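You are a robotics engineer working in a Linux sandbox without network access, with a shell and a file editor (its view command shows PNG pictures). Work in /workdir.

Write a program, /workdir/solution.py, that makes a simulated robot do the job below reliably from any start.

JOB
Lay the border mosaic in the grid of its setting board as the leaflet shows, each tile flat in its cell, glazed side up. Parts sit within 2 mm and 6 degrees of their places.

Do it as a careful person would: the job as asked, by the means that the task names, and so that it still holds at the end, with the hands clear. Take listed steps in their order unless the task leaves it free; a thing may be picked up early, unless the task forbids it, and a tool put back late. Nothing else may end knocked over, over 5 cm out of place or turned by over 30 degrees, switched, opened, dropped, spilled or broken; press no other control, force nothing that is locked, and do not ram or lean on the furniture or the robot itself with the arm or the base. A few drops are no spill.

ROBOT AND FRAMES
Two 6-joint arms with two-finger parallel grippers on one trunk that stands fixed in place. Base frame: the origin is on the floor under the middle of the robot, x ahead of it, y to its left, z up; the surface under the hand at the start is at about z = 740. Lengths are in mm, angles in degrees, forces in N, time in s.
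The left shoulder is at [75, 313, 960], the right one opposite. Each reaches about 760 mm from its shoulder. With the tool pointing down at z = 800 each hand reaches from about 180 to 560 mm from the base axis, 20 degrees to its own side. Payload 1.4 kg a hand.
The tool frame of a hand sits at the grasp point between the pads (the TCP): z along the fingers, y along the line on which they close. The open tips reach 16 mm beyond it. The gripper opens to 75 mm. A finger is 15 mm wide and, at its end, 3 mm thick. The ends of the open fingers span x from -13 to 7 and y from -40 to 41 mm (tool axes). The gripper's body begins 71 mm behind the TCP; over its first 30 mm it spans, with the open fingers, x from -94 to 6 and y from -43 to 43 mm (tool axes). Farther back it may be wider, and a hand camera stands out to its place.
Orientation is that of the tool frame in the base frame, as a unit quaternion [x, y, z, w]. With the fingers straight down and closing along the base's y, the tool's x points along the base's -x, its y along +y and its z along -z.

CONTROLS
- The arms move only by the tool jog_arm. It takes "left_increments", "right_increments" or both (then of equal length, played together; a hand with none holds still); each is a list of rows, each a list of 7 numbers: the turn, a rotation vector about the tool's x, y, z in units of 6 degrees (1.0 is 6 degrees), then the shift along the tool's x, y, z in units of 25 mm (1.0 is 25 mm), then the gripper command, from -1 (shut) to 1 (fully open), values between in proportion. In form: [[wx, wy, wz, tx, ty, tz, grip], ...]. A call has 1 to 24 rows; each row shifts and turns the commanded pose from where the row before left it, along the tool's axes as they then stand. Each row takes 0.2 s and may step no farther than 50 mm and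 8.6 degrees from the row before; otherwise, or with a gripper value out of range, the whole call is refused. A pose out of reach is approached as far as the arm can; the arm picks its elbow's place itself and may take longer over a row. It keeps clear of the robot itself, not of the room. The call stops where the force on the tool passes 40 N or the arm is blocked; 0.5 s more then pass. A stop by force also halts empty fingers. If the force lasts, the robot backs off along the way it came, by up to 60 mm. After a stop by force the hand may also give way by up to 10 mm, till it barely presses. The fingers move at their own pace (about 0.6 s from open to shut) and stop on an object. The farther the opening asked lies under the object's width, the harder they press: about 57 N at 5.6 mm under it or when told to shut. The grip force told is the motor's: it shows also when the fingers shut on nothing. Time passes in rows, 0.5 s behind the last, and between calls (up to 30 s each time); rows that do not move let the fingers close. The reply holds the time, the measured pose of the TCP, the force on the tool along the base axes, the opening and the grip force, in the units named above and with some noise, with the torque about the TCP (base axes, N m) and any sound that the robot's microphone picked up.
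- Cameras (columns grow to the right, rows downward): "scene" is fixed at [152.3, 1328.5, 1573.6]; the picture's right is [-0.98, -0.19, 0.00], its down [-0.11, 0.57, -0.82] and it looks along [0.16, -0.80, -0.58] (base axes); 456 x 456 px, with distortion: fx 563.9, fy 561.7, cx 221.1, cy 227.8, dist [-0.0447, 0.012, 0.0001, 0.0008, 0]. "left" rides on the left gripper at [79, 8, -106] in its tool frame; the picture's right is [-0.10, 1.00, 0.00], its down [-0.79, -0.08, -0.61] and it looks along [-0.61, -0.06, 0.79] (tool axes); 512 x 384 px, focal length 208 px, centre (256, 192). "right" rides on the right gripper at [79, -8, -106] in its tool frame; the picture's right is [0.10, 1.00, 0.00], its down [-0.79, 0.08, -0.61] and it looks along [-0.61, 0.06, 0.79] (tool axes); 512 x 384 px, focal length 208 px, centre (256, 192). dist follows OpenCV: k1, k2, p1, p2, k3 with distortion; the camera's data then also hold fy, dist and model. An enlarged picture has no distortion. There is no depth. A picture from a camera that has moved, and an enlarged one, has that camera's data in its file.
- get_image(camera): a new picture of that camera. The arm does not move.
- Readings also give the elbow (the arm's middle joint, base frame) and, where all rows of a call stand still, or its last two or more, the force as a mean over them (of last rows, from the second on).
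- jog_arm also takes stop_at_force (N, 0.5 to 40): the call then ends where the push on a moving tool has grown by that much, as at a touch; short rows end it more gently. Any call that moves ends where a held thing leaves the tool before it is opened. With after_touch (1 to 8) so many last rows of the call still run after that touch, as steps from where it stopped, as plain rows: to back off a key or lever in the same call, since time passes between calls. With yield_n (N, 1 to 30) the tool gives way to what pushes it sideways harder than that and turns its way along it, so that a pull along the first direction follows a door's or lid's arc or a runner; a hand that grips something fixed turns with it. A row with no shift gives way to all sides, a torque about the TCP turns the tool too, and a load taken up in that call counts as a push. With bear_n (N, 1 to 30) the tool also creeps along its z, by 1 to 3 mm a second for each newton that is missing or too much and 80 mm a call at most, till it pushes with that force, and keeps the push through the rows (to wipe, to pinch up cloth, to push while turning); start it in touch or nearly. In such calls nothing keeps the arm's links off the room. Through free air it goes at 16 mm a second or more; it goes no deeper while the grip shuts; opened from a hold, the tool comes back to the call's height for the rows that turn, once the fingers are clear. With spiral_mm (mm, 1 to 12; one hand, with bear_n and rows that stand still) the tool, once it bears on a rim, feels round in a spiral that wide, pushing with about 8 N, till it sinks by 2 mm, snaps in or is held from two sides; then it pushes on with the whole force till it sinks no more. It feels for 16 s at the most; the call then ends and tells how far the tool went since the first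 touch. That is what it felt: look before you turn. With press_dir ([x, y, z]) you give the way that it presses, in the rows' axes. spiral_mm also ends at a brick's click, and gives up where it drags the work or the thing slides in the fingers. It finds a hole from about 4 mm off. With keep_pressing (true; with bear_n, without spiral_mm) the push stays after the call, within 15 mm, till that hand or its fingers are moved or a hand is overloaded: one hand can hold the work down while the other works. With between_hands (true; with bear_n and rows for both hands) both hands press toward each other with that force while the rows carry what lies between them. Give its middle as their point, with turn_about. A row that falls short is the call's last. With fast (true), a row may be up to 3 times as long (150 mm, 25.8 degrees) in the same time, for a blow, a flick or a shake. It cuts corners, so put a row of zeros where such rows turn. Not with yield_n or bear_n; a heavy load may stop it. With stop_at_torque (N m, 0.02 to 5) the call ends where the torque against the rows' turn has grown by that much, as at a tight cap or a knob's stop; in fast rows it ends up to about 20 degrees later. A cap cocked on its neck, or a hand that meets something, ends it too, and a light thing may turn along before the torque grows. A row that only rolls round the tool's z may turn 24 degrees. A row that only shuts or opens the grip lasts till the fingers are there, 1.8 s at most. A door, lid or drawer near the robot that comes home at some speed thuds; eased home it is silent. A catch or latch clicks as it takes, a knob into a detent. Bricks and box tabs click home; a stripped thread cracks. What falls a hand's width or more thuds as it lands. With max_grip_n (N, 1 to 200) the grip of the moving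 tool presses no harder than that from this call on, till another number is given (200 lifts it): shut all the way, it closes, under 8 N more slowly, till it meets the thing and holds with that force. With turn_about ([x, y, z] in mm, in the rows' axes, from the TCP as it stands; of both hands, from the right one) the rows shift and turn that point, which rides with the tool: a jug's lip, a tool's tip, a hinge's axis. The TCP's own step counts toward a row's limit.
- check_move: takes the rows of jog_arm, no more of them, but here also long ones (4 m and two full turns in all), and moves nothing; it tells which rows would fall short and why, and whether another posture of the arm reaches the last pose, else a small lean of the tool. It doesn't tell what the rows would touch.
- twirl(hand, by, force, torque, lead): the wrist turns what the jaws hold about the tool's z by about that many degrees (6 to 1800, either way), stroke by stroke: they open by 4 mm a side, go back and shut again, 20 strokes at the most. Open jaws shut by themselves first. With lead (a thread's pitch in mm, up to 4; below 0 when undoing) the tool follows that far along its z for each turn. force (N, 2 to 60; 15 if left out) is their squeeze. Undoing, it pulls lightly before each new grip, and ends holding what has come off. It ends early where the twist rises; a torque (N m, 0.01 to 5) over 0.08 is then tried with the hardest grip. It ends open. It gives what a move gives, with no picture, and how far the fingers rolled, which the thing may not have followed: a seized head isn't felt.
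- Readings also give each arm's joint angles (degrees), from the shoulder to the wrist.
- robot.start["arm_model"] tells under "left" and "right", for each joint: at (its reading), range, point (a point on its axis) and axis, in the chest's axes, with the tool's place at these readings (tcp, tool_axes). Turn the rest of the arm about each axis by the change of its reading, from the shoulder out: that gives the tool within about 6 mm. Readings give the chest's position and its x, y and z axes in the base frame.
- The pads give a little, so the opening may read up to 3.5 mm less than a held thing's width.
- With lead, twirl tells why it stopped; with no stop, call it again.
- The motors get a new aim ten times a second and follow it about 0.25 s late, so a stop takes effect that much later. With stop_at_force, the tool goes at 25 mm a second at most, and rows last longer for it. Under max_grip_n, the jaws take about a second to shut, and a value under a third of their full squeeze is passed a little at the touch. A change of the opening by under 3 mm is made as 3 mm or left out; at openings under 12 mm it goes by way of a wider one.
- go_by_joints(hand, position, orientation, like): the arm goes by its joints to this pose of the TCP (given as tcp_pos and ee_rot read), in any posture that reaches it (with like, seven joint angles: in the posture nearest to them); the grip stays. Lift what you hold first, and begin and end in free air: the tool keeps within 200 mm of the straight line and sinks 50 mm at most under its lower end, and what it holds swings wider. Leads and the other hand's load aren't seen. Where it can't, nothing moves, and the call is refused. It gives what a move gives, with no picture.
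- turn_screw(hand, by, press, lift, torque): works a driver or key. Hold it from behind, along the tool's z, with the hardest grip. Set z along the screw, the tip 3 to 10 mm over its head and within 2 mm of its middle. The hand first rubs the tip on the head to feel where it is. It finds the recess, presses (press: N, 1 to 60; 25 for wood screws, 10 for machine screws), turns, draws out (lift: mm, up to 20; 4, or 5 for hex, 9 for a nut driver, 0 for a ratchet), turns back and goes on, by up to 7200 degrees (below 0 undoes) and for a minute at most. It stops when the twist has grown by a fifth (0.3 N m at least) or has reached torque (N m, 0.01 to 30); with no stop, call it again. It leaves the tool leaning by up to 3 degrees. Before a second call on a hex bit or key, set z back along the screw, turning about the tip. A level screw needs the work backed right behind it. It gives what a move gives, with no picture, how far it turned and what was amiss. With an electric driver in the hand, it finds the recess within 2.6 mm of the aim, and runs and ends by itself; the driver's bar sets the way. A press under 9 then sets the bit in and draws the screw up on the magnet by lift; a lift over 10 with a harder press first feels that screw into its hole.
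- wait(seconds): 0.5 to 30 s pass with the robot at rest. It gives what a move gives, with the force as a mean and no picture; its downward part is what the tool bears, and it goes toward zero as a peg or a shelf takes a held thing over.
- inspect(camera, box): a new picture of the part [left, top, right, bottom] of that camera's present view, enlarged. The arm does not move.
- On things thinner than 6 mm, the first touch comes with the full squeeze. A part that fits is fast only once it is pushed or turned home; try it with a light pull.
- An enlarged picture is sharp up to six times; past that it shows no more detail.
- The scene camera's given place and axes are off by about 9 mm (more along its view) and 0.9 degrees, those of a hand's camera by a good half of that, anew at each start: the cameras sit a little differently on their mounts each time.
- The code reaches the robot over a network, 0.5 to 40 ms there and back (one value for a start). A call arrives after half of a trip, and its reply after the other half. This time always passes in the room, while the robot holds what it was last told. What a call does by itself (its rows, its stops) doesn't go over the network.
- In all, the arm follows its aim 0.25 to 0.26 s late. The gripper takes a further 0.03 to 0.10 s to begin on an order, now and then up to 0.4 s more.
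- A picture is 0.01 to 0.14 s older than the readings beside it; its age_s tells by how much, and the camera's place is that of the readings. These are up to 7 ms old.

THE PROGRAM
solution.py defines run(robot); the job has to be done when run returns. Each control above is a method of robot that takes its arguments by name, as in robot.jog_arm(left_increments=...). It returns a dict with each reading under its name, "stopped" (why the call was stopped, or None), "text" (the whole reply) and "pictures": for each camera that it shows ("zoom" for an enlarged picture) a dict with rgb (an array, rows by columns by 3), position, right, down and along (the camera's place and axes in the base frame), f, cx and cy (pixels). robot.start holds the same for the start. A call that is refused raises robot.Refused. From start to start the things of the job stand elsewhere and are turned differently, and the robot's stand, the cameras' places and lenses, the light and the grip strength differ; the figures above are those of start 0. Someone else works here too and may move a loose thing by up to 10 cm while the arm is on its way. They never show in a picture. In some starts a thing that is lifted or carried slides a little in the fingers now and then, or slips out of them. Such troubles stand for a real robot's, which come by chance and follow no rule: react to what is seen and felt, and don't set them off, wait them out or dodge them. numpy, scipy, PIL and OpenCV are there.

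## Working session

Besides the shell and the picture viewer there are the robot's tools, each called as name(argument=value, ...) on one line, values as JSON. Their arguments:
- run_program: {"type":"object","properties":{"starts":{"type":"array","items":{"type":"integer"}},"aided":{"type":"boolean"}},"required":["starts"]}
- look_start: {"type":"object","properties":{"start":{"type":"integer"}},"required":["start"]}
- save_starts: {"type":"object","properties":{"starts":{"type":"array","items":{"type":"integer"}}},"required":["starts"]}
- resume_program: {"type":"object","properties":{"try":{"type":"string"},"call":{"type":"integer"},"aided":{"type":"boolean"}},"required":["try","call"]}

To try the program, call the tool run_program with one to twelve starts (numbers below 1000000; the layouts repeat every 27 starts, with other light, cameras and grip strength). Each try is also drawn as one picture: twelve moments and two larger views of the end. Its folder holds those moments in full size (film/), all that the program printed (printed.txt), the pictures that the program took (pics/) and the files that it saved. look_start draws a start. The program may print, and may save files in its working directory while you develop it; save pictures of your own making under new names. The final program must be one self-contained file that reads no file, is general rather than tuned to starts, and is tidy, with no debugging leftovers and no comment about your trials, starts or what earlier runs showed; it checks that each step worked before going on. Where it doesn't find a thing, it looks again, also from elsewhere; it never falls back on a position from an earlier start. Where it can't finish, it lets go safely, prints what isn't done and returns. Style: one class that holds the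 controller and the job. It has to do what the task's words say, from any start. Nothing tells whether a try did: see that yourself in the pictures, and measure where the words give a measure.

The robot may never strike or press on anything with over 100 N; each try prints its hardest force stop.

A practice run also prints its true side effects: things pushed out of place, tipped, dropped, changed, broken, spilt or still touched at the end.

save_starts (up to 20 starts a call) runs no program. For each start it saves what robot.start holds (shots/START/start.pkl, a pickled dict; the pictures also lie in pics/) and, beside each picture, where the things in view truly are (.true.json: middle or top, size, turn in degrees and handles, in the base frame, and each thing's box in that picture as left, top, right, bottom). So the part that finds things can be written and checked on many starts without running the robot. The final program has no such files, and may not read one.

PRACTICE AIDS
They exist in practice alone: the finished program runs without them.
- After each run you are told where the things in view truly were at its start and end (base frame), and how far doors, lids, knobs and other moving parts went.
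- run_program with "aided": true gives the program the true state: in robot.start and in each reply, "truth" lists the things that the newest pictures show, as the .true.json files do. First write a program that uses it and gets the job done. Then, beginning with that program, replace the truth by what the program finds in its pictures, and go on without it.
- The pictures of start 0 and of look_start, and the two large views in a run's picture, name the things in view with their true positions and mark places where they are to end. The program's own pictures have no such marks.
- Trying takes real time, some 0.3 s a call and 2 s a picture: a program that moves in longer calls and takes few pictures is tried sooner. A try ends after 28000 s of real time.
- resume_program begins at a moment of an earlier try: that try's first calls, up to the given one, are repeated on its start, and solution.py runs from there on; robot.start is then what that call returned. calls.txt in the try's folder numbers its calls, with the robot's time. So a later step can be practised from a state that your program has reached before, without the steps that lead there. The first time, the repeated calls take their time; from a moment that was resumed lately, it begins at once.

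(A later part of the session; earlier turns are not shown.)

```bash
cd /workdir; wc -l src/*.py dev/dbg.py; cat build.sh; cat src/a_geom.py; cat dev/dbg.py; cat dev/e22.py
```

```text
   213 src/a_geom.py
   397 src/b_vision.py
   214 src/c_arm.py
  1013 src/d_ctrl.py
    79 dev/dbg.py
  1916 total
#!/bin/bash
cd /workdir; cat src/[a-y]_*.py dev/dbg.py "$@" > solution.py; python3 -m pyflakes solution.py 2>/dev/null; python3 -c "import solution"
"""Lays the border mosaic into the grid of its setting board.

Lengths are in mm and angles in degrees. Poses are 4 x 4 matrices. The frame of a tile sits in the
middle of its underside; that of the board in the middle of its grid, with x along it and z up.
"""
from contextlib import suppress
from itertools import groupby, product
from types import SimpleNamespace as Record

import cv2
import numpy as np
from numpy.linalg import inv, norm
from scipy.ndimage import gaussian_filter1d, map_coordinates, maximum_filter1d
from scipy.optimize import least_squares, linprog
from scipy.spatial.transform import Rotation


# ------------------------------------------------------------------------------------ geometry

def pose(rotation=np.eye(3), position=(0, 0, 0)):
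    matrix = np.eye(4)
    matrix[:3, :3], matrix[:3, 3] = rotation, np.ravel(position)
    return matrix


def shift(x=0, y=0, z=0):
    return pose(position=(x, y, z))


def turn(axis, angle):
    c, s = np.cos(np.radians(angle)), np.sin(np.radians(angle))
    i, j = {"x": (1, 2), "y": (2, 0), "z": (0, 1)}[axis]
    matrix = np.eye(4)
    matrix[i, i], matrix[i, j], matrix[j, i], matrix[j, j] = c, -s, s, c
    return matrix


def to_vector(matrix):
    """A pose as its position and rotation vector."""
    return np.r_[matrix[:3, 3], Rotation.from_matrix(matrix[:3, :3]).as_rotvec(degrees=True)]


def from_vector(vector):
    return pose(cv2.Rodrigues(np.radians(vector[3:]))[0], vector[:3])


def apply(matrix, points):
    return np.asarray(points) @ matrix[:3, :3].T + matrix[:3, 3]


def unit(vectors):
    return vectors / (norm(vectors, axis=-1, keepdims=True) + 1e-12)


def heading(vector):
    return np.degrees(np.arctan2(vector[1], vector[0]))


def slope(matrix):
    """The angle between a frame's z and the vertical."""
    return np.degrees(np.arccos(np.clip(matrix[2, 2], -1, 1)))


def level(matrix, z):
    """The frame laid flat at height z."""
    return shift(*matrix[:2, 3], z) @ turn("z", heading(matrix[:, 0]))


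def at_height(points, z):
    return np.c_[points, np.full(len(points), z)]


def outward(outline):
    """The outward normals of the sides of a counter-clockwise outline."""
    along = unit(np.roll(outline, -1, 0) - outline)
    return np.c_[along[:, 1], -along[:, 0]]


def inset(outline, margin):
    after = outward(outline)
    before = np.roll(after, 1, 0)
    return outline - margin * (before + after) / (1 + (before * after).sum(1))[:, None]


def round_about(outline, count):
    """So many points on each side of an outline."""
    return np.linspace(outline, np.roll(outline, 1, 0), count, endpoint=False).reshape(-1, 2)


def prism(outline, bottom, top):
    return np.r_[at_height(outline, bottom), at_height(outline, top)]


def rectangle(length, width):
    return np.array([[-1, -1], [1, -1], [1, 1], [-1, 1]]) * [length / 2, width / 2]


def project(view, points):
    """The pixels of points that are given in the camera's frame."""
    return view.centre + view.f * points[..., :2] / np.maximum(points[..., 2:], 1)


def backproject(view, eye, pixels, z):
    """Where the rays through these pixels meet the height z."""
    rays = at_height((np.reshape(pixels, (-1, 2)) - view.centre) / view.f, 1) @ eye[:3, :3].T
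    return eye[:3, 3] + rays * ((z - eye[2, 3]) / np.minimum(rays[:, 2], -1e-3))[:, None]


def sample(channel, pixels):
    return map_coordinates(channel, [pixels[..., 1] - 0.5, pixels[..., 0] - 0.5], order=1, mode="nearest")


def in_picture(view, pixels, margin):
    return ((pixels > margin) & (pixels < np.array(view.rgb.shape[1::-1]) - margin)).all(-1)


# ------------------------------------------------------------------------------------ the mosaic

JOINT, RIB_WIDTH, RIB_CREST, RIB_HEIGHT, BOARD_THICKNESS = 3.0, 2.0, 0.7, 4.0, 22.0
GRID, BOARD = (282.0, 97.0), (322.0, 137.0)
BISCUIT, INLAY = 2.5, 0.5  # the height of a tile's unglazed foot, and the size of a lozenge's inlay
SETTLING = 0.8  # the floor of the cells lies so far under the board's frame


def make_shape(name, colour, rings, outline, turns):
    """A tile as it lies on one of its faces: rings round its body, and the outline that it covers."""
    return Record(name=name, colour=colour, rings=rings, outline=outline, turns=turns, stripe=None,
                  height=rings[..., 2].max(), radius=norm(outline, axis=1).max(), foot=at_height(outline, 0),
                  rim=at_height(round_about(outline, 6), 0))


def turned_over(kind, side, angle):
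    """A tile rolled over one of its sides by 90 or 180 degrees; from the pose tipped it falls a quarter turn back."""
    rings = apply(turn("x", -angle) @ turn("z", 90 - heading(outward(kind.outline)[side])), kind.rings)
    low, high = rings.min((0, 1)), rings.max((0, 1))
    if angle == 90:
        rings = rings - np.r_[(low + high)[:2] / 2, low[2]]
        shape = make_shape(kind.name + " on its side", kind.colour, rings, rectangle(*(high - low)[:2]), (0,))
        shape.stripe = np.linspace(*(rings[0] + rings[1])[np.argsort(rings[0, :, 2])[-2:]] / 2, 24)[2:-2]
    else:
        rings = rings - [0, 0, low[2]]
        shape = make_shape(kind.name + " upside down", "yellow", rings, rings[0, ::-1, :2], kind.turns)
    roll = turn("x", heading([shape.height / 2, -shape.outline[:, 1].min()]) + 11)
    shape.upright, shape.tipped = kind, shift(z=-apply(roll, rings)[..., 2].min()) @ roll
    return shape


def tile_kind(name, colour, cell, side, height=11.0, bevel=0.8, turns=(0, 180)):
    """A kind of tile, from the middle lines of the ribs round its cell and a side on which it can stand."""
    cell = np.array(cell, float)
    outline = inset(cell, JOINT / 2)
    moments = cv2.moments(outline.astype(np.float32))
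    middle = np.array([moments["m10"], moments["m01"]]) / moments["m00"]
    outline = outline - middle
    rings = np.array([at_height(inset(outline, margin), z) for margin, z in
                      ((0, 0), (0, BISCUIT), (0, height - bevel), (0.3 * bevel, height - 0.3 * bevel),
                       (bevel, height))])
    kind = make_shape(name, colour, rings, outline, turns)
    kind.cell, kind.middle, kind.upright = cell - middle, middle, kind
    kind.shapes = [kind, turned_over(kind, side, 90), turned_over(kind, side, 180)]
    return kind


LOZENGE = tile_kind("lozenge", "black", [(24, 0), (0, 33.5), (-24, 0), (0, -33.5)], 0)
WHITE = tile_kind("white corner", "white", [(24, 0), (0, -33.5), (38, -33.5), (38, 0)], 2, turns=(0,))
YELLOW = tile_kind("yellow corner", "yellow", [(24, 0), (38, 0), (38, 33.5), (0, 33.5)], 1, turns=(0,))
WIDE = tile_kind("wide bar", "blue", rectangle(27, 67), 1)
NARROW = tile_kind("narrow bar", "grey", rectangle(19, 67), 1)
PENCIL = tile_kind("pencil", "black", rectangle(141, 15), 0, height=14.0, bevel=4.0)

# The leaflet's steps in their order: the kind of tile, and x, y and turn of each of its cells.
STEPS = [(LOZENGE, [(-76, 0, 0), (65, 0, 0)]),
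         (WHITE, list(product((-76, 65), [0], (0, 180)))),
         (YELLOW, list(product((-76, 65), [0], (0, 180)))),
         (WIDE, [(-127.5, 0, 0), (13.5, 0, 0)]),
         (NARROW, [(-28.5, 0, 0), (-9.5, 0, 0), (112.5, 0, 0), (131.5, 0, 0)]),
         (PENCIL, list(product((-70.5, 70.5), (-41, 41), [0])))]
KINDS = [kind for kind, _ in STEPS]


def make_cells():
    return [Record(kind=kind, pose=shift(x, y) @ turn("z", angle) @ shift(*kind.middle), tile=None,
                   seated=False, rubs=0) for kind, places in STEPS for x, y, angle in places]


def nearest_turn(kind, place, tile):
    """Of the poses in which a tile covers the same place, the one nearest to the pose tile."""
    return min((place @ turn("z", angle) for angle in kind.turns),
               key=lambda option: norm(to_vector(inv(tile) @ option)[3:]))


def rib_samples():
    """Points on the middle lines of the ribs, away from crossings, and the ribs' directions."""
    points, directions = [], []
    for cell in make_cells():
        corners = apply(cell.pose, at_height(cell.kind.cell, RIB_HEIGHT / 4))
        for a, b in zip(corners, np.roll(corners, -1, 0)):
            for distance in np.arange(0, norm(b - a), 0.5):
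                points.append(a + unit(b - a) * distance)
                directions.append(unit(b - a))
    points, directions = np.array(points), np.array(directions)
    free, kept = np.ones(len(points), bool), []
    for i in range(len(points)):
        if free[i]:
            distance = norm(points - points[i], axis=1)
            if (abs(directions[distance < 4] @ directions[i]) > 0.99).all():
                kept.append(i)
                free &= distance > 2.4
    return points[kept], directions[kept]


RIB_POINTS, RIB_DIRECTIONS = rib_samples()


import pickle, time, builtins
np.set_printoptions(precision=2,suppress=True,linewidth=200)
NOTES=[];TRUTH={}
class Spy:
    def __init__(s,r): s.r=r;s.start=r.start;s.Refused=r.Refused;s.n=0;s.t=0;s.last=None;s.truth=r.start.get('truth')
    def __getattr__(s,name):
        def f(**k):
            s.n+=1;r=getattr(s.r,name)(**k);s.t=r.get('time_s',s.t);s.last=r
            if r.get('truth'): s.truth=r['truth']
            if r.get('stopped') or 'short by' in r.get('text','') or 'sound' in r.get('text','').lower(): log('  !',name,r.get('stopped'),r['text'][-250:].replace('\n',' | '))
            NOTES.append(dict(tag='call',n=s.n,name=name,args=k,reply={a:b for a,b in r.items() if a!='pictures'}))
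            return r
        return f
SPY=None;LINES=[]
def log(*a):
    LINES.append(f'{SPY.n:4d} {SPY.t:6.1f} '+' '.join(f'{x:.2f}' if isinstance(x,float) else str(x) for x in a))
def _pack(b):
    if isinstance(b,Record) and hasattr(b,'rgb'): return dict(n=b.n,side=b.arm.side,f=b.f,centre=b.centre,read=b.read,width=b.width,errors=b.arm.errors.copy(),eye=b.eye)
    if isinstance(b,Record) and hasattr(b,'rings'): return b.name
    if isinstance(b,list): return [_pack(x) for x in b]
    return b
def note(tag,**k): NOTES.append(dict(tag=tag,n=SPY.n,**{a:_pack(b) for a,b in k.items()}))
_snap=MosaicSetter.snap
def snap(self,*a,**k):
    v=_snap(self,*a,**k);v.n=SPY.n;return v
MosaicSetter.snap=snap
def run(robot):
    global SPY
    SPY=Spy(robot);t=time.time();c=time.process_time()
    try: main(SPY)
    except Exception:
        import traceback;log(traceback.format_exc());print(traceback.format_exc()[-600:])
    finally:
        st={a:b for a,b in robot.start.items() if a!='pictures'};st['pictures']={a:{k:v for k,v in b.items() if k!='rgb'} for a,b in robot.start['pictures'].items()}
        pickle.dump(dict(start=st,notes=NOTES),open('notes.pkl','wb'));open('log.txt','w').write('\n'.join(LINES)+'\n')
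        print('calls',SPY.n,'sim',SPY.t,'real',round(time.time()-t),'cpu',round(time.process_time()-c))
def STATE(m): return dict(board=m.board.copy(),map=m.map,relief=m.relief.astype(np.float16),cells=[c.tile for c in m.cells],tiles=[(t.kind.name,t.pose) for t in m.tiles],colours=[getattr(a,'table_colour',None) for a in m.arms])
_advance=MosaicSetter.advance
def advance(self,kind):
    try: _advance(self,kind)
    except (Trouble,self.robot.Refused) as e:
        log('TROUBLE',type(e).__name__,e);raise
    finally: open('log.txt','w').write('\n'.join(LINES)+'\n')
MosaicSetter.advance=advance
def truth_near(p):
    if not SPY.truth: return None
    T=SPY.truth['things'] if isinstance(SPY.truth,dict) else SPY.truth
    t=min(T,key=lambda t:norm(np.array(t['centre'][:2])-p[:2]));return (t['name'],t['centre'],t['yaw'],t['tilt'],t['foot_top_z'])
_take_in=MosaicSetter.take_in
def take_in(self,tile):
    log('   truth',truth_near(tile.pose[:3,3]));_take_in(self,tile)
MosaicSetter.take_in=take_in
def full(robot):
    m=MosaicSetter(robot)
    try: m.run()
    finally:
        txt='\n'.join(LINES)
        print({k:txt.count(k) for k in ('TILE','FERRY','DRAG','RELEASE','SEAT','TROUBLE','slipped','SEARCH','DOUBT')})
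def is_start(robot,x,y): return norm(np.array(robot.start['left_tcp_pos'][:2])-[x,y])<2
def quick(robot):
    m=MosaicSetter(robot);m.find_board()
    away = heading(m.board[:, 1] * np.sign(m.board[:2, 1] @ (m.board[:2, 3] - m.layer.base[:2])))
    m.map = shift(*m.board[:2, 3], m.table_z) @ turn("z", away) @ shift(*[-MAP_SIZE * MAP_STEP / 2] * 2)
    m.learn_arm(m.layer,8);m.survey(lambda:False);return m
def with_drops(chance,seed,limit=1e9):
    rng=np.random.default_rng(seed);_travel=MosaicSetter.travel;last=[False]
    def travel(self,arm,goal,*a):
        if SPY.n>limit: raise SystemError('limit')
        if arm.load and not last[0] and arm.load.kind is arm.load.kind.upright and rng.random()<chance(arm.load.kind):
            steps=steps_through(arm,self.route(arm,goal),30,8.4);k=int(len(steps)*(1-rng.random()**2*.8))
            self.jog(arm,steps[:max(k-2,1)]);kind=arm.load.kind
            arm.opening=min(arm.width+8,75);SPY.jog_arm(**rows_for(arm,steps[max(k-2,1):k+1]));arm.opening=0
            r=SPY.jog_arm(**rows_for(arm,[np.eye(4)]));last[0]=True
            log('DROP',kind.name,tip_of(true_tool(arm,read_pose(r,arm.side))),'in board',apply(inv(self.board),tip_of(true_tool(arm,read_pose(r,arm.side)))))
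            self.take_readings(arm,r)
        if arm.load: last[0]=False
        _travel(self,arm,goal,*a)
    MosaicSetter.travel=travel
def rolls(robot):
    m=quick(robot);arm=m.layer
    def roll(tile,tipped=None):
        keep=getattr(tile.kind,'tipped',None);kind=tile.kind
        if tipped is not None: kind.tipped=tipped
        m.checked={};plan=m.plan_roll(tile);kind.tipped=keep
        if not plan: raise Trouble('no roll plan for '+kind.name)
        a,g,place=plan;log('ROLL' if tipped is None else 'SPOIL',kind.name,g.lean,g.height,g.width,to_vector(place),'tool',180-slope(place@g.pose))
        m.pick(a,tile,g);m.put_down(a,place);n=len(m.tiles);m.search(*m.lost.pop());return m.tiles[-1]
    for kind,side,depth in((PENCIL,0,1),(PENCIL,0,1),(NARROW,1,2),(WIDE,1,2),(WHITE,2,2),(LOZENGE,0,2),(PENCIL,0,1)):
        ts=[t for t in m.loose(kind) if t.kind is kind and any(m.can_pick(arm,t.pose,g,t) for g in GRASPS[kind.name][:20])]
        if not ts: log('NONE',kind.name);continue
        t=min(ts,key=lambda t:abs(norm(t.pose[:2,3]-arm.base[:2])-380)+100*(t.range==0))
        try:
            n=outward(kind.outline)[side];a=heading(n)-90
            R=turn('z',a)@turn('x',-heading([kind.height/2,(kind.outline@n).max()])-13)@turn('z',-a)
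            t=roll(t,shift(z=-apply(R,kind.rings)[...,2].min())@R)
            if depth>1 and t.kind is kind.shapes[1]:
                R=turn('x',-heading([t.kind.height/2,5.5])-12);t=roll(t,shift(z=-apply(R,t.kind.rings)[...,2].min())@R)
            for _ in range(4):
                if t.kind is kind: break
                t=roll(t)
        except Trouble as e:
            log('TROUBLE',e);m.lost.clear()
            with suppress(Trouble): m.put_back()
        open('log.txt','w').write('\n'.join(LINES)+'\n')
    with_drops(lambda k:1,1,1500);m.lay_all()
def main(robot):
    (rolls if is_start(robot,233.1,497.1) else full)(robot)
```

```bash
cd /workdir; cat src/b_vision.py | head -520
```

```text
# ------------------------------------------------------------------------------------ fitting

def hidden_by(kind, tile, eye, points):
    """Which points lie behind or in a tile, seen from the point eye."""
    local = inv(tile)
    eye, rays = apply(local, eye), apply(local, points) - apply(local, eye)
    sides = outward(kind.outline)
    normals = np.r_[at_height(sides, 0), [[0, 0, 1], [0, 0, -1]]]
    limits = np.r_[(sides * kind.outline).sum(1), kind.height, 0]
    speed = rays @ normals.T + 1e-12
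    when = (limits - normals @ eye) / speed
    enter, leave = np.where(speed < 0, when, 0).max(1), np.where(speed > 0, when, 1).min(1)
    return enter < np.minimum(leave, 1)


def across(view, seen, points, directions):
    """For points on lines of a thing: pixels, the lines' directions and normals, pixels per mm."""
    local = apply(seen, points)
    pixels = project(view, local)
    along = unit(project(view, apply(seen, points + 0.1 * directions)) - pixels)
    return pixels, along, along[:, ::-1] * [-1, 1], view.f / np.maximum(local[:, 2], 1)


def pixel_jacobian(view, seen, points, normals):
    """How far the points' pixels go along the normals as the thing moves in its own frame."""
    local = apply(seen, points)
    pull = np.c_[normals, -(normals * local[:, :2]).sum(1) / local[:, 2]] * view.f / local[:, 2:] @ seen[:3, :3]
    return np.c_[pull, np.radians(np.cross(points, pull))]


def adjust(view, seen, points, normals, targets, noise, prior, spread):
    """Moves a thing's pose in the camera till its points lie on the lines found; also gives the misses in pixels."""
    stiffness = np.diag(1 / np.square(spread))
    for _ in range(4):
        miss = targets - (project(view, apply(seen, points)) * normals).sum(1)
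        jacobian = pixel_jacobian(view, seen, points, normals)
        weight = 1 / noise ** 2 / (1 + (miss / noise) ** 2) ** 2
        pull = jacobian.T @ (miss * weight) + stiffness @ to_vector(inv(seen) @ prior)
        seen = seen @ from_vector(np.linalg.solve(jacobian.T @ (jacobian * weight[:, None]) + stiffness, pull))
    return seen, miss


def orange(view):
    return (view.rgb[..., 0] - view.rgb[..., 1]) / (view.rgb[..., 0] + 25) > 0.15


def rib_middles(profile, offsets):
    """In profiles across ribs: the offsets of their middles, and which profiles show one."""
    redness = profile[0] - profile[1]
    floor = np.percentile(redness, 15, axis=1, keepdims=True)
    peak = redness.max(1, keepdims=True) - floor
    mass = np.clip((redness - floor) / (peak + 1e-3) - 0.25, 0, 0.4)
    return (mass * offsets).sum(1) / (mass.sum(1) + 1e-9), (peak[:, 0] > 15) & (mass[:, 0] + mass[:, -1] == 0)


def brinks(profile, offsets):
    """In profiles out of the faces of tiles: the offsets at which they darken most, and which profiles do so."""
    fall = -gaussian_filter1d(profile[1] + profile[2], 1.0, axis=1, order=1, mode="nearest")
    mass = np.maximum(fall - 0.7 * fall.max(1, keepdims=True), 0)
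    mass *= abs(np.arange(fall.shape[1]) - fall.argmax(1)[:, None]) < 4
    return (mass * offsets).sum(1) / (mass.sum(1) + 1e-9), (fall.max(1) > 3) & (mass[:, 0] + mass[:, -1] == 0)


def fit_board(view, seen, spread, reaches, visible=slice(None), pivot=(0, 0, 0), rims=np.zeros((2, 0, 3))):
    """Refines the board's pose in the camera on its ribs and the rims of laid tiles, searching ever less far."""
    points, directions = RIB_POINTS[visible], RIB_DIRECTIONS[visible]
    sight = inv(seen)[:3, 3] - points
    steepness = sight[:, 2] / (abs(np.cross(directions, sight)[:, 2]) + 1e-6)
    middle = np.maximum(RIB_HEIGHT / 2 - (RIB_WIDTH - RIB_CREST) / 4 * steepness, RIB_HEIGHT / 4)
    points, directions = np.r_[np.c_[points[:, :2], middle], rims[0]] - pivot, np.r_[directions, rims[1]]
    is_rib = np.arange(len(points)) < len(middle)
    prior = seen = seen @ shift(*pivot)
    for reach in reaches:
        pixels, along, normals, scale = across(view, seen, points, directions)
        offsets = np.linspace(-1, 1, 41) * ((reach + 1.0 + is_rib) * scale + 1.5)[:, None]
        line = pixels[:, None] + offsets[..., None] * normals[:, None]
        profile = [sum(sample(view.rgb[..., c], line + (k * scale[:, None] * along)[:, None])
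                       for k in (-0.7, 0, 0.7)) / 3 for c in range(3)]
        places, good = np.where(is_rib, rib_middles(profile, offsets), brinks(profile, offsets))
        shown = in_picture(view, pixels, 6)
        good = shown & (good > 0)
        if good.sum() < 8:
            return None
        targets, noise = (pixels * normals).sum(1) + places, (0.25 * reach + 0.15 * ~is_rib) * scale + 0.1
        seen, miss = adjust(view, seen, points[good], normals[good], targets[good], noise[good], prior, spread)
    matched = (abs(miss) < 0.25 * scale[good] + 0.15).sum()
    return Record(pose=seen @ shift(*-np.array(pivot)), matched=matched, share=matched / shown.sum())


def search_ribs(view, seen, reach):
    """The board's pose in the camera, from a guess that may be off by reach."""
    distance = cv2.distanceTransform((~orange(view)).astype(np.uint8), cv2.DIST_L2, 3)
    steps = np.arange(-reach, reach + 1, 2.0)
    moves = at_height(np.array(list(product(steps, steps))), 0)
    guesses = []
    for angle, z in product((-4, -2, 0, 2, 4), (-reach / 2, 0, reach / 2)):
        turned = seen @ turn("z", angle) @ shift(z=z)
        local = apply(turned, RIB_POINTS[::4] + moves[:, None])
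        pixels = project(view, local)
        near = np.maximum(1 - sample(distance, pixels) * local[..., 2] / view.f / 3, 0)
        scores = (near * in_picture(view, pixels, 0)).sum(1)
        guesses.append((scores.max(), turned @ shift(*moves[scores.argmax()])))
    guesses.sort(key=lambda guess: -guess[0])
    fits = [fit_board(view, guess, [10, 10, 10, 3, 3, 3], (4, 4, 3, 3, 2, 1.5, 1, 1)) for _, guess in guesses[:3]]
    return max(filter(None, fits), key=lambda fit: fit.matched, default=None)


def grid_pixels(view):
    """The pixels of the largest orange thing in a picture."""
    mask = orange(view)
    count, labels = cv2.connectedComponents(cv2.dilate(mask.astype(np.uint8), np.ones((5, 5))))
    rows, columns = np.nonzero(mask & (labels == np.bincount(labels[mask], minlength=count).argmax()))
    return np.c_[columns, rows] + 0.5


def find_grid(view, eye, z):
    """The board's pose in a camera that sees all four corners of the grid."""
    pixels = grid_pixels(view)
    if len(pixels) < 200:
        return None
    points = backproject(view, eye, pixels, z)[:, :2]
    _, size, angle = cv2.minAreaRect(points.astype(np.float32))
    lens = np.array([[view.f, 0, view.centre[0]], [0, view.f, view.centre[1]], [0, 0, 1]])
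    fits = []
    for flip in (0, 180):
        local = points @ turn("z", angle + flip + 90 * (size[1] > size[0]))[:2, :2]
        corners = pixels[(local @ rectangle(2, 2).T).argmax(0)]
        model = at_height(rectangle(*GRID), RIB_HEIGHT / 2)
        _, rotation, position = cv2.solvePnP(model, corners, lens, None, flags=cv2.SOLVEPNP_SQPNP)
        fits.append(search_ribs(view, pose(cv2.Rodrigues(rotation)[0], position), 6))
    best = max(filter(None, fits), key=lambda fit: fit.matched, default=None)
    return best if best and best.matched > 0.7 * len(RIB_POINTS) else None


def finger_apex(view, near, radius):
    """The pixel of the end of the dark finger that reaches up to within radius of the pixel near."""
    brightness = cv2.GaussianBlur(view.rgb.max(2), (0, 0), 0.8)
    height, width = brightness.shape
    left, right = np.clip([near[0] - radius, near[0] + radius], 0, width).astype(int)
    top, bottom = np.clip([near[1] - radius, near[1] + 2 * radius], 0, height).astype(int)
    patch = brightness[top:bottom, left:right]
    limit = (np.percentile(patch[-10:], 5) + np.median(patch[:len(patch) // 3])) / 2
    count, labels = cv2.connectedComponents((patch < limit).astype(np.uint8))
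    finger = labels == 1 + np.bincount(labels[-1], minlength=count + 1)[1:].argmax()
    rows, columns = np.nonzero(finger)
    if len(rows) < 100 or rows.min() == 0:
        return None
    end = rows < rows.min() + 0.008 * view.f
    return np.array([left + columns[end].mean(), top + rows[end].mean()]) + 0.5


def tile_edges(kind, view, seen):
    """Middles, directions and half lengths of short pieces of the edges that a camera sees of a tile."""
    eye, rings, edges = inv(seen)[:3, 3], kind.rings, []
    rise = np.diff(rings, axis=0)
    facing = (unit(np.cross(np.roll(rings[1:], -1, 1) - rings[1:], rise)) * unit(eye - rings[1:])).sum(2)
    for i, j in zip(range(4), (1, 2, 3, 0)):
        pixels, _, normals, _ = across(view, seen, rings[:, [i, j]].mean(1), unit(rings[:, j] - rings[:, i]))
        faces = np.r_[(rings[0, 0] - eye) @ rise[0, 0], facing[:, i], (eye - rings[-1, 0]) @ rise[0, 0]] > 0
        places = []
        for ring, place, shown in zip(rings, pixels @ normals[0], faces[:-1] | faces[1:]):
            if shown and all(abs(place - other) > 2.5 for other in places):
                places.append(place)
                edges.append((ring[i], ring[j]))
        if max(facing[0, i], facing[0, j]) > 0.1:
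            edges.append((rings[0, j], rings[2, j]))
        if kind is LOZENGE:
            edges.append(tuple(at_height(kind.outline[[i, j]] * INLAY, kind.height)))
    return short_pieces(edges)


def short_pieces(edges):
    pieces = []
    for a, b in edges:
        count = int(np.ceil(norm(b - a) / 5))
        half = (norm(b - a) - 1) / count / 2
        pieces += [(*(a + unit(b - a) * (0.5 + (2 * k + 1) * half)), *unit(b - a), half) for k in range(count)]
    pieces = np.reshape(pieces, (-1, 7))
    return pieces[:, :3], pieces[:, 3:6], pieces[:, 6]


def edge_candidates(view, seen, points, directions, halves, reach):
    """The strongest steps in colour across each piece of an edge: offsets in pixels and strengths."""
    _, _, normals, scale = across(view, seen, points, directions)
    spread = np.linspace(-0.85, 0.85, 7)[:, None, None] * halves[:, None] * directions
    offsets = np.arange(-1, 1, 0.5 / (reach * scale.max() + 3)) * (reach * scale.max() + 3)
    line = project(view, apply(seen, points + spread))[:, :, None] + offsets[:, None] * normals[:, None]
    profile = np.stack([sample(view.rgb[..., c], line).mean(0) for c in range(3)], -1)
    step = 2 * gaussian_filter1d(profile, 1.6, axis=1, order=1, mode="nearest")
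    step = np.sqrt((step ** 2).mean(-1) + 4 * step.var(-1))
    before, middle, after = step[:, :-2], step[:, 1:-1], step[:, 2:]
    peaks = np.where((middle > before) & (middle >= after), middle, 0)
    places = offsets[1:-1] + 0.25 * (before - after) / np.minimum(before - 2 * middle + after, -1e-6)
    halo = peaks < 0.3 * maximum_filter1d(peaks, 15, axis=1)
    peaks = np.where(halo, 0, peaks)
    best = np.argsort(-peaks, axis=1)[:, :8]
    peaks = np.take_along_axis(peaks, best, 1)
    return np.take_along_axis(places, best, 1), peaks ** 2 / (peaks ** 2 + 9)


def edge_evidence(view, kind, tile, spread, neighbours, floor):
    """For the edges of a tile in one view: how they move with its pose, and the steps in colour near them."""
    seen = inv(view.eye) @ tile
    points, directions, halves = tile_edges(kind, view, seen)
    pixels, places = project(view, apply(seen, points)), apply(tile, points)
    usable = in_picture(view, pixels, 8) & (sample(view.blocked, pixels) == 0) & (places[:, 2] > floor)
    for other, place in neighbours:
        usable &= ~hidden_by(other, place, view.eye[:3, 3], places)
    if not usable.any():
        return None
    points, directions, halves = points[usable], directions[usable], halves[usable]
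    _, _, normals, scale = across(view, seen, points, directions)
    jacobian = pixel_jacobian(view, seen, points, normals)
    reach = 0.6 + 2.2 * (norm(jacobian @ spread.T, axis=1) / scale).max()
    return jacobian, scale, *edge_candidates(view, seen, points, directions, halves, reach)


def likely_errors(tile, frame, sizes):
    """Shifts along and turns about the axes of a frame, as rows in the tile's own frame."""
    return np.diag(sizes) @ np.kron(np.eye(2), frame[:3, :3].T @ tile[:3, :3])


def errors_in_view(view, tile, aside, depth, tilt):
    """How a tile's pose may be off when it stems from matching its outline in this view."""
    ray = apply(inv(tile), view.eye[:3, 3])
    return np.r_[np.diag([aside, aside, 0.3, tilt, tilt, 2.5]), [[*(depth * ray / ray[2]), 0, 0, 0]]]


def fit_tile(views, kind, prior, spread, neighbours=(), floor=-np.inf):
    """A tile's pose from its edges above the floor in some views; the rows of spread are the prior's errors."""
    tile, random, stiffness = prior, np.random.default_rng(0), inv(spread.T @ spread)
    for share, starts in ((1.0, 200), (0.4, 60), (0.1, 10), (0.0, 1)):
        evidence = list(filter(None, (edge_evidence(view, kind, tile, share * spread, neighbours, floor)
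                                      for view in views)))
        if sum(len(part[0]) for part in evidence) < 8:
            return Record(pose=prior, score=0)
        jacobian, scale, places, strength = map(np.concatenate, zip(*evidence))
        home = to_vector(inv(tile) @ prior)
        trials = random.normal(size=(starts, len(spread))) @ spread * share * np.linspace(0, 1.2, starts)[:, None]
        for blur in np.geomspace(0.14 + 0.5 * share, 0.12, 8):
            noise = np.hypot(blur * scale, 0.3)
            miss = places - (trials @ jacobian.T)[..., None]
            match = strength * np.exp(-0.5 * (miss / noise[:, None]) ** 2)
            weight = match / (match.sum(2, keepdims=True) + 0.25) / noise[:, None] ** 2
            system = np.einsum("sn,ni,nj->sij", weight.sum(2), jacobian, jacobian, optimize=True) + stiffness
            pull = (weight * miss).sum(2) @ jacobian + (home - trials) @ stiffness
            trials = trials + np.linalg.solve(system, pull[..., None])[..., 0]
        support = match.max(2).sum(1)
        best = (support - 0.5 * ((trials - home) @ stiffness * (trials - home)).sum(1)).argmax()
        tile = tile @ from_vector(trials[best])
    return Record(pose=tile, score=support[best] / len(scale))


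# ------------------------------------------------------------------------------------ colours

# For each surface, against the table round it: log(G/R), log(G/B), and the range of log(G).
SURFACES = {"table": (0, 0, -0.45, 0.4), "board": (-0.09, -0.10, -0.45, 0.05), "rib": (-0.6, 0.35, -1.0, 0.0),
            "white": (-0.08, -0.11, 0.15, 0.9), "yellow": (-0.18, 0.15, -0.1, 0.6), "blue": (0.07, -0.29, -0.3, 0.4),
            "grey": (-0.03, -0.145, -0.4, 0.1), "black": (-0.07, -0.13, -3.0, -0.55)}


def log_colours(rgb, blur):
    red, green, blue = np.log(cv2.GaussianBlur(rgb, (0, 0), blur) + 4).transpose(2, 0, 1)
    return np.dstack([green - red, green - blue, green])


def table_colour(rgb, blocked):
    """The table's colour in a camera: a set step greener than the grey of the fingers."""
    colours = log_colours(rgb, 1.5)
    guess = np.median(colours[blocked > 0], axis=0) + [0.09, 0.10, 0]
    for _ in range(3):
        alike = (norm(colours[..., :2] - guess[:2], axis=2) < 0.04) & (blocked == 0)
        guess = np.median(colours[alike], axis=0) if alike.sum() > 2000 else guess
    return guess


def local_level(view, brightness, ground):
    """The brightness of the ground round each pixel."""
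    usual = np.median(brightness[ground]) if ground.any() else 0
    lit = np.dstack([ground * (brightness - usual), ground]).astype(np.float32)
    small = cv2.resize(lit, None, fx=0.125, fy=0.125, interpolation=cv2.INTER_AREA)
    light, weight = cv2.resize(cv2.GaussianBlur(small, (0, 0), view.f / 80), ground.shape[::-1]).transpose(2, 0, 1)
    return usual + light / (weight + 0.01)


def classify(view, board, taken):
    """A mask for each kind of surface, in the light that the table or the board shows where no tile has taken it."""
    colours = log_colours(view.rgb, 0.7 * np.sqrt(view.f / 208)) - view.arm.table_colour.astype(np.float32)
    misfits = [(colours[..., 0] - a) ** 2 + (colours[..., 1] - b) ** 2 for a, b, _, _ in SURFACES.values()]
    brightness, shown = colours[..., 2], view.blocked == 0
    on_table = local_level(view, brightness, (misfits[0] < 0.04 ** 2) & shown & ~board)
    ground = bare = board & shown & ~taken
    if bare.any():
        ground = bare & (misfits[1] < 0.05 ** 2) & (abs(brightness - np.median(brightness[bare])) < 0.15)
    for _ in range(3 if bare.any() else 1):
        light = brightness - np.where(board & ground.any(), local_level(view, brightness, ground) + 0.12, on_table)
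        nearest = np.argmin([misfit + ((light - np.clip(light, *surface[2:])) / 3) ** 2
                             for misfit, surface in zip(misfits, SURFACES.values())], axis=0)
        masks = {name: (nearest == i) & shown for i, name in enumerate(SURFACES)}
        ground = masks["board"] & bare
    return masks


def silhouette(view, points):
    """The pixels that the hull of some points covers."""
    mask = np.zeros(view.rgb.shape[:2], np.uint8)
    local = apply(inv(view.eye), points)
    if (local[:, 2] > 10).sum() > 2:
        cv2.fillConvexPoly(mask, cv2.convexHull(np.int32(project(view, local[local[:, 2] > 10]))), 1)
    return mask > 0


def cover(view, kind, tile, margin):
    """The pixels that a tile with a margin covers."""
    return silhouette(view, apply(tile, prism(inset(kind.outline, -margin), 0, kind.height)))


def from_above(view, image, origin, size, step):
    """An image as seen from straight above, on a raster that starts at the frame origin."""
    lens = np.array([[view.f, 0, view.centre[0] - 0.5], [0, view.f, view.centre[1] - 0.5], [0, 0, 1]])
    warp = lens @ (inv(view.eye) @ origin)[:3, [0, 1, 3]] * [step, step, 1]
    flat = cv2.warpPerspective(image.astype(np.float32), warp, size, flags=cv2.INTER_LINEAR | cv2.WARP_INVERSE_MAP)
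    return flat * (warp[2, 0] * np.arange(size[0]) + warp[2, 1] * np.arange(size[1])[:, None] + warp[2, 2] > 0)


def match_tile(view, evidence, colour, kind, near, reach):
    """The flat pose within reach of the point near in which a tile best fits the evidence.

    That is 1 where a pixel shows a thing, -1 where it shows the ground, and 0 where it tells nothing.
    """
    step = 1.5
    half = int((kind.radius + 18) / step)
    middle = half + int(reach / step)
    origin, size = shift(*near) @ shift(-middle * step, -middle * step, kind.height), (2 * middle + 1,) * 2
    evidence, colour = (from_above(view, image, origin, size, step) for image in (evidence, colour))
    eye = view.eye[:3, 3] - near

    def stamp(points):
        image = np.zeros((2 * half + 1,) * 2, np.uint8)
        hull = cv2.convexHull(np.int32((points / step + half) * 16))
        return cv2.fillConvexPoly(image, hull, 1, shift=4).astype(np.float32)

    best = Record(score=-2)
    for angle in np.arange(0, 360 / len(kind.turns), 150 / kind.radius):
        body = apply(turn("z", angle), kind.rings[1:] if kind.stripe is None else kind.rings).reshape(-1, 3)
        whole = stamp((eye + (body - eye) * (kind.height - eye[2]) / (body[:, 2:] - eye[2]))[:, :2])
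        top = inset(kind.outline, 1.5 + (kind is PENCIL)) @ turn("z", -angle)[:2, :2]
        face = stamp(top) if kind.stripe is None else cv2.erode(whole, np.ones((3, 3)))
        ring = cv2.dilate(whole, np.ones((7, 7))) - whole
        scores = cv2.matchTemplate(evidence, face / face.sum() - ring / ring.sum(), cv2.TM_CCORR) / 2
        row, column = np.unravel_index(scores.argmax(), scores.shape)
        if scores.max() > best.score:
            place = apply(origin, [(column + half) * step, (row + half) * step, -kind.height])
            share = (colour[row:row + 2 * half + 1, column:column + 2 * half + 1] * face).sum() / face.sum()
            best = Record(kind=kind, score=scores.max(), pose=shift(*place) @ turn("z", angle), colour=share)
    return best


def overlap(first, second):
    """The area that two tiles share, seen from above."""
    outlines = [apply(tile.pose, tile.kind.foot)[:, :2].astype(np.float32) for tile in (first, second)]
    return cv2.intersectConvexConvex(*outlines)[0]


def find_tiles(view, masks, ignored, z):
    """The tiles that lie flat on the table at height z and show nearly whole in a picture."""
    things = ~masks["table"] & (view.blocked == 0) & ~ignored
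    evidence = things.astype(np.float32) - masks["table"]
    count, labels = cv2.connectedComponents(things.astype(np.uint8))
    found = []
    for label in np.flatnonzero(np.bincount(labels.ravel(), minlength=count)[1:] > 20) + 1:
        rows, columns = np.nonzero(labels == label)
        points = backproject(view, view.eye, np.c_[columns, rows] + 0.5, z + 8)
        middle = np.r_[points[:, :2].mean(0), z]
        distance, extent = norm(middle - view.eye[:3, 3]), norm(points - middle, axis=1).max()
        if distance > 1.9 * (view.eye[2, 3] - z) or not 15 < extent < 150:
            continue
        for kind in KINDS:
            if extent > 0.6 * kind.radius and masks[kind.colour][rows, columns].mean() > 0.1:
                tile = match_tile(view, evidence, masks[kind.colour], kind, middle, max(extent - kind.radius, 0) + 12)
                shown = share_in_view(view, tile)
                tile.range = distance * (1 if shown == 1 else 2)
                if tile.score > 0.72 and tile.colour > 0.25 and shown > 0.7:
                    found.append(tile)
    kept = []
    for tile in sorted(found, key=lambda tile: -tile.score - 0.3 * tile.colour):
        if all(overlap(tile, other) < 100 for other in kept):
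            kept.append(tile)
    return kept


def share_in_view(view, tile):
    """How much of the rim of a tile a picture shows."""
    rim = at_height(round_about(inset(tile.kind.outline, -4), 4), 6)
    pixels = project(view, apply(inv(view.eye) @ tile.pose, rim))
    return (in_picture(view, pixels, 1) & (sample(view.blocked, pixels) == 0)).mean()
```

```bash
cd /workdir; cat src/c_arm.py
```

```text
# ------------------------------------------------------------------------------------ the arm

DOWN = pose(np.diag([-1.0, 1.0, -1.0]))
FINGER_REACH, FULL_OPENING = 16.0, 75.0

# The plate under the shoulders, which overhangs the table.
TRUNK_FROM, TRUNK_TO = np.array([0, -430, 805]), np.array([165, 430, 862])
TRUNK_POINTS = np.array(list(product(*(np.linspace(*span) for span in zip(TRUNK_FROM, TRUNK_TO, (9, 44, 2))))))

# How far an arm's readings are off, as a rule and beyond that: its joints, its camera's mount, the trunk's tilt.
USUAL_ERRORS = np.array([0, 0.8, 0, 0, 0, 0] + [0, 0, 0, 0, 0, 0] + [0, -1.0])
ERROR_SIZES = np.array([1, 1, 1, 3, 3, 3] + [4, 4, 4, 0.4, 0.4, 0.4] + [0.4, 0.5])


def read_pose(reply, side):
    return pose(Rotation.from_quat(reply[side + "_ee_rot"]).as_matrix(), reply[side + "_tcp_pos"])


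def camera_pose(picture):
    axes = np.array([picture["right"], picture["down"], picture["along"]]).T
    return pose(Rotation.from_matrix(axes).as_matrix(), picture["position"])


def make_arm(start, side):
    """An arm with its links, as complex numbers (radius, height) at pitch zero, and its state.

    Its joints here are: bearing, shoulder, elbow, wrist pitch, wrist yaw and roll.
    """
    model, used = start["arm_model"][side], [0, 1, 3, 4, 5, 6]
    at, limits = np.array(model["at"])[used], np.array(model["range"])[used]
    points = np.array(model["point"])[used] + start["chest position"]
    axes = np.array(model["axis"])[used]
    tool = pose(Rotation.from_matrix(np.transpose(model["tool_axes"])).as_matrix(),
                np.add(model["tcp"], start["chest position"]))
    wrist = points[4] + axes[4] * ((points[5] - points[4]) @ axes[4])
    chain = apply(turn("z", -at[0] * axes[0, 2]), np.array([*points[1:4], wrist]) - points[0]) @ [1, 0, 1j]
    limits[0], limits[4] = np.sort(limits[0] * axes[0, 2]), limits[4] - 90
    read = read_pose(start, side)
    return Record(side=side, base=points[0], shoulder=chain[0], limits=limits, wrist=apply(inv(tool), wrist),
                  links=np.diff(chain) * np.exp(1j * np.radians(np.cumsum(at[1:4]))),
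                  mount=inv(read) @ camera_pose(start["pictures"][side]), errors=USUAL_ERRORS,
                  read=read, opening=FULL_OPENING, width=start[side + "_width"], load=None, swaying=False,
                  finger_marks=[])


def forward(arm, joints):
    pitch = np.cumsum(joints[1:4])
    wrist = arm.shoulder + (arm.links * np.exp(-1j * np.radians(pitch))).sum()
    return (shift(*arm.base) @ turn("z", joints[0]) @ shift(wrist.real, 0, wrist.imag) @ turn("y", pitch[2] - 180)
            @ turn("x", joints[4]) @ turn("z", joints[5]) @ DOWN @ shift(*-arm.wrist))


def inverse(arm, tool):
    """The joints for a pose of the tool; the elbow is straight where the pose is too far."""
    offset = apply(tool, arm.wrist) - arm.base
    bearing = heading(offset)
    r = turn("z", -bearing) @ tool @ DOWN
    pitch = 180 + np.degrees(np.arctan2(r[0, 2], r[2, 2]))
    yaw, roll = np.degrees([np.arcsin(np.clip(-r[1, 2], -1, 1)), np.arctan2(r[1, 0], r[1, 1])])
    upper, fore, hand = arm.links
    span = norm(offset[:2]) + 1j * offset[2] - arm.shoulder - hand * np.exp(-1j * np.radians(pitch))
    bend = np.arccos(np.clip((abs(span) ** 2 - abs(upper) ** 2 - abs(fore) ** 2) / (2 * abs(upper * fore)), -1, 1))
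    elbow = bend + np.angle(fore / upper)
    shoulder, elbow = np.degrees([np.angle((upper + fore * np.exp(-1j * elbow)) / span), elbow])
    return np.array([bearing, shoulder, elbow, pitch - shoulder - elbow, yaw, roll])


def trunk_tilt(arm):
    return shift(*arm.base) @ from_vector([0, 0, 0, *arm.errors[12:], 0]) @ shift(*-arm.base)


def true_tool(arm, read=None):
    """Where the tool truly is when the motors read this pose."""
    return trunk_tilt(arm) @ forward(arm, inverse(arm, arm.read if read is None else read) + arm.errors[:6])


def true_mount(arm):
    return arm.mount @ from_vector(arm.errors[6:12])


def motor_joints(arm, tool):
    return inverse(arm, inv(trunk_tilt(arm)) @ tool) - arm.errors[:6]


def joint_room(arm, tool):
    """How far the joint nearest to its limit is from it; the arm is never quite stretched."""
    joints = motor_joints(arm, tool)
    return min((joints - arm.limits[:, 0]).min(), (arm.limits[:, 1] - joints).min(), joints[2] - 30)


def within_limits(arm, read):
    """The pose at the same place, turned as far as it takes to keep the wrist's joints off their limits."""
    for _ in range(4):
        joints = inverse(arm, read)
        wrist = np.clip(joints, arm.limits[:, 0] + 1.5, arm.limits[:, 1] - 1.5)[3:]
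        if (wrist == joints[3:]).all():
            break
        read = pose(forward(arm, np.r_[joints[:3], wrist])[:3, :3], read[:3, 3])
    return read


def steps_through(arm, goals, stride, swing):
    """Steps in the tool's frame that take it through these poses, on arcs round the arm's foot."""
    def polar(tool):
        offset = tool[:3, 3] - arm.base
        return np.array([norm(offset[:2]), heading(offset), offset[2]])

    steps, start = [], arm.read
    for goal in goals:
        goal = within_limits(arm, forward(arm, motor_joints(arm, goal)))
        joints, places = [inverse(arm, start), inverse(arm, goal)], [polar(start), polar(goal)]
        count, excess = 0, 2
        while excess > 1 and count < 200:
            count = max(count + 1, int(count * excess))
            path = [pose(forward(arm, q)[:3, :3], arm.base + apply(turn("z", bearing), [r, 0, z]))
                    for q, (r, bearing, z) in zip(np.linspace(*joints, count + 1), np.linspace(*places, count + 1))]
            path[1:-1] = [within_limits(arm, read) for read in path[1:-1]]
            leg = [inv(a) @ b for a, b in zip(path, path[1:])]
            excess = max(max(norm(v[:3]) / stride, norm(v[3:]) / swing) for v in map(to_vector, leg))
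        steps += leg
        start = goal
    return steps


def rows_for(arm, steps):
    """Steps of the tool as the robot's controls take them."""
    grip = float(np.clip(2 * arm.opening / FULL_OPENING - 1, -1, 1))
    return {arm.side + "_increments": [[*(v[3:] / 6).tolist(), *(v[:3] / 25).tolist(), grip]
                                       for v in map(to_vector, steps)]}


def hand_pose(tip, yaw, lean=0):
    """The tool with the middle of its fingertips at tip, leaning the way its camera looks."""
    return shift(*tip) @ turn("z", yaw) @ turn("y", -lean) @ DOWN @ shift(z=-FINGER_REACH)


def tip_of(tool):
    return apply(tool, [0, 0, FINGER_REACH])


# A finger in slices: z, x from and to, and its thickness, in the tool's frame.
FINGER = np.array([[16, -6, 5, 3], [13, -9.5, 6, 3.5], [-4, -26, 6.5, 7.5], [-30, -50, 7, 19], [-55, -75, 7, 35]])


def finger_corners(opening, side):
    return np.array([[(x, side * (opening / 2 + y), z) for x, y in ((a, 0), (b, 0), (b, thick), (a, thick))]
                     for z, a, b, thick in FINGER])


def gripper_mask(view, margin):
    """The pixels that the hand's own gripper covers."""
    body = np.array(list(product((-94, 12), (-60, 60), (-53, -85))))
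    fingers = [finger_corners(view.width, side) for side in (-1, 1)]
    mask = np.zeros(view.rgb.shape[:2], np.uint8)
    for part in [body] + [finger[i:i + 2].reshape(-1, 3) for finger in fingers for i in range(len(FINGER) - 1)]:
        grown = (part[:, None] + margin * np.r_[np.eye(3), -np.eye(3)]).reshape(-1, 3)
        cv2.fillConvexPoly(mask, cv2.convexHull(np.int32(project(view, apply(inv(true_mount(view.arm)), grown)))), 1)
    return mask


def gripper_points(opening):
    """Points all over the fingers, the gripper's body, the wrist, the camera and its line of sight."""
    heights = np.array([16, 13, 10, 7, 4, 0, -6, -14, -30, -55])
    slices = np.array([np.interp(-heights, -FINGER[:, 0], column) for column in FINGER.T]).T
    fingers = [(x, side * (opening / 2 + y), z) for z, a, b, thick in slices
               for x, side, y in product(np.linspace(a, b, 5), (-1, 1), (0, thick))]
    return np.array([*fingers, *product((-94, -44, 6), (-45, 0, 45), (-71, -101)),
                     *product((-125, 0), (-45, 45), (-150, -260)), *product((65, 105), (-25, 25), (-95, -135)),
                     *np.linspace((66, 0, -86), (26, 0, -25), 4)])


def make_grasps(kind):
    """The ways to hold a tile between two parallel sides, the best ones first."""
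    grasps = []
    for i, normal in enumerate(outward(kind.outline)):
        near, far = (np.roll(kind.outline, -k, 0)[:2] for k in (i, i + 2))
        depths, along = kind.rings[..., :2] @ normal, normal[::-1] * [1, -1]
        width = np.ptp(depths)
        if min((abs(depths - end) < 0.1).sum() for end in (depths.min(), depths.max())) < 4 or width > 65:
            continue
        middle = np.median(np.r_[near, far] @ along) * along + (depths.max() - width / 2) * normal
        slides = (0, 20, -20, 40, -40) if kind.upright is PENCIL else (0,)
        if abs(middle @ along) > 1:
            slides = np.sign(middle @ along) * np.array([0, 3, 6])
        opening = min(width + 16, FULL_OPENING)
        hand = dict(width=width, opening=opening, opened=np.r_[gripper_points(opening), gripper_points(width + 4)],
                    loosened=np.r_[gripper_points(width + 6), gripper_points(width - 1)])
        heights = (3.5, 6.5 if kind is kind.upright else kind.height - 5.5)
        for height, lean, slide in product(heights, (0, 10, -10, 20, -20, 30, -30, 40, -40), slides):
            if slide and height > 4 and kind.upright is not PENCIL:
                continue
            tool = hand_pose([*middle + slide * along, 0], heading(along), lean) @ shift(1.5 - lean / 10)
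            tool = shift(z=height - apply(tool, finger_corners(width, 1)[0])[:, 2].min()) @ tool
            cost = height + abs(lean) / 5 + abs(slide) / 10
            grasps.append(Record(pose=tool, lean=lean, height=height, cost=cost, **hand))
    return sorted(grasps, key=lambda grasp: grasp.cost)


GRASPS = {shape.name: make_grasps(shape) for kind in KINDS for shape in kind.shapes}


def outside(outline, frame, points):
    """How far points lie outside an outline that is given in a frame, seen from above."""
    sides = outward(outline)
    return (apply(inv(level(frame, 0)), points)[..., :2] @ sides.T - (sides * outline).sum(1)).max(-1)


def overhang(kind, tile):
    """How far a tile, whose pose is given in its cell's frame, is beyond its place at the worst side."""
    moved = apply(tile, kind.rings[0])[:, :2] - kind.outline
    sides = outward(kind.outline)
    return max((moved * sides).sum(1).max(), (np.roll(moved, -1, 0) * sides).sum(1).max())
```

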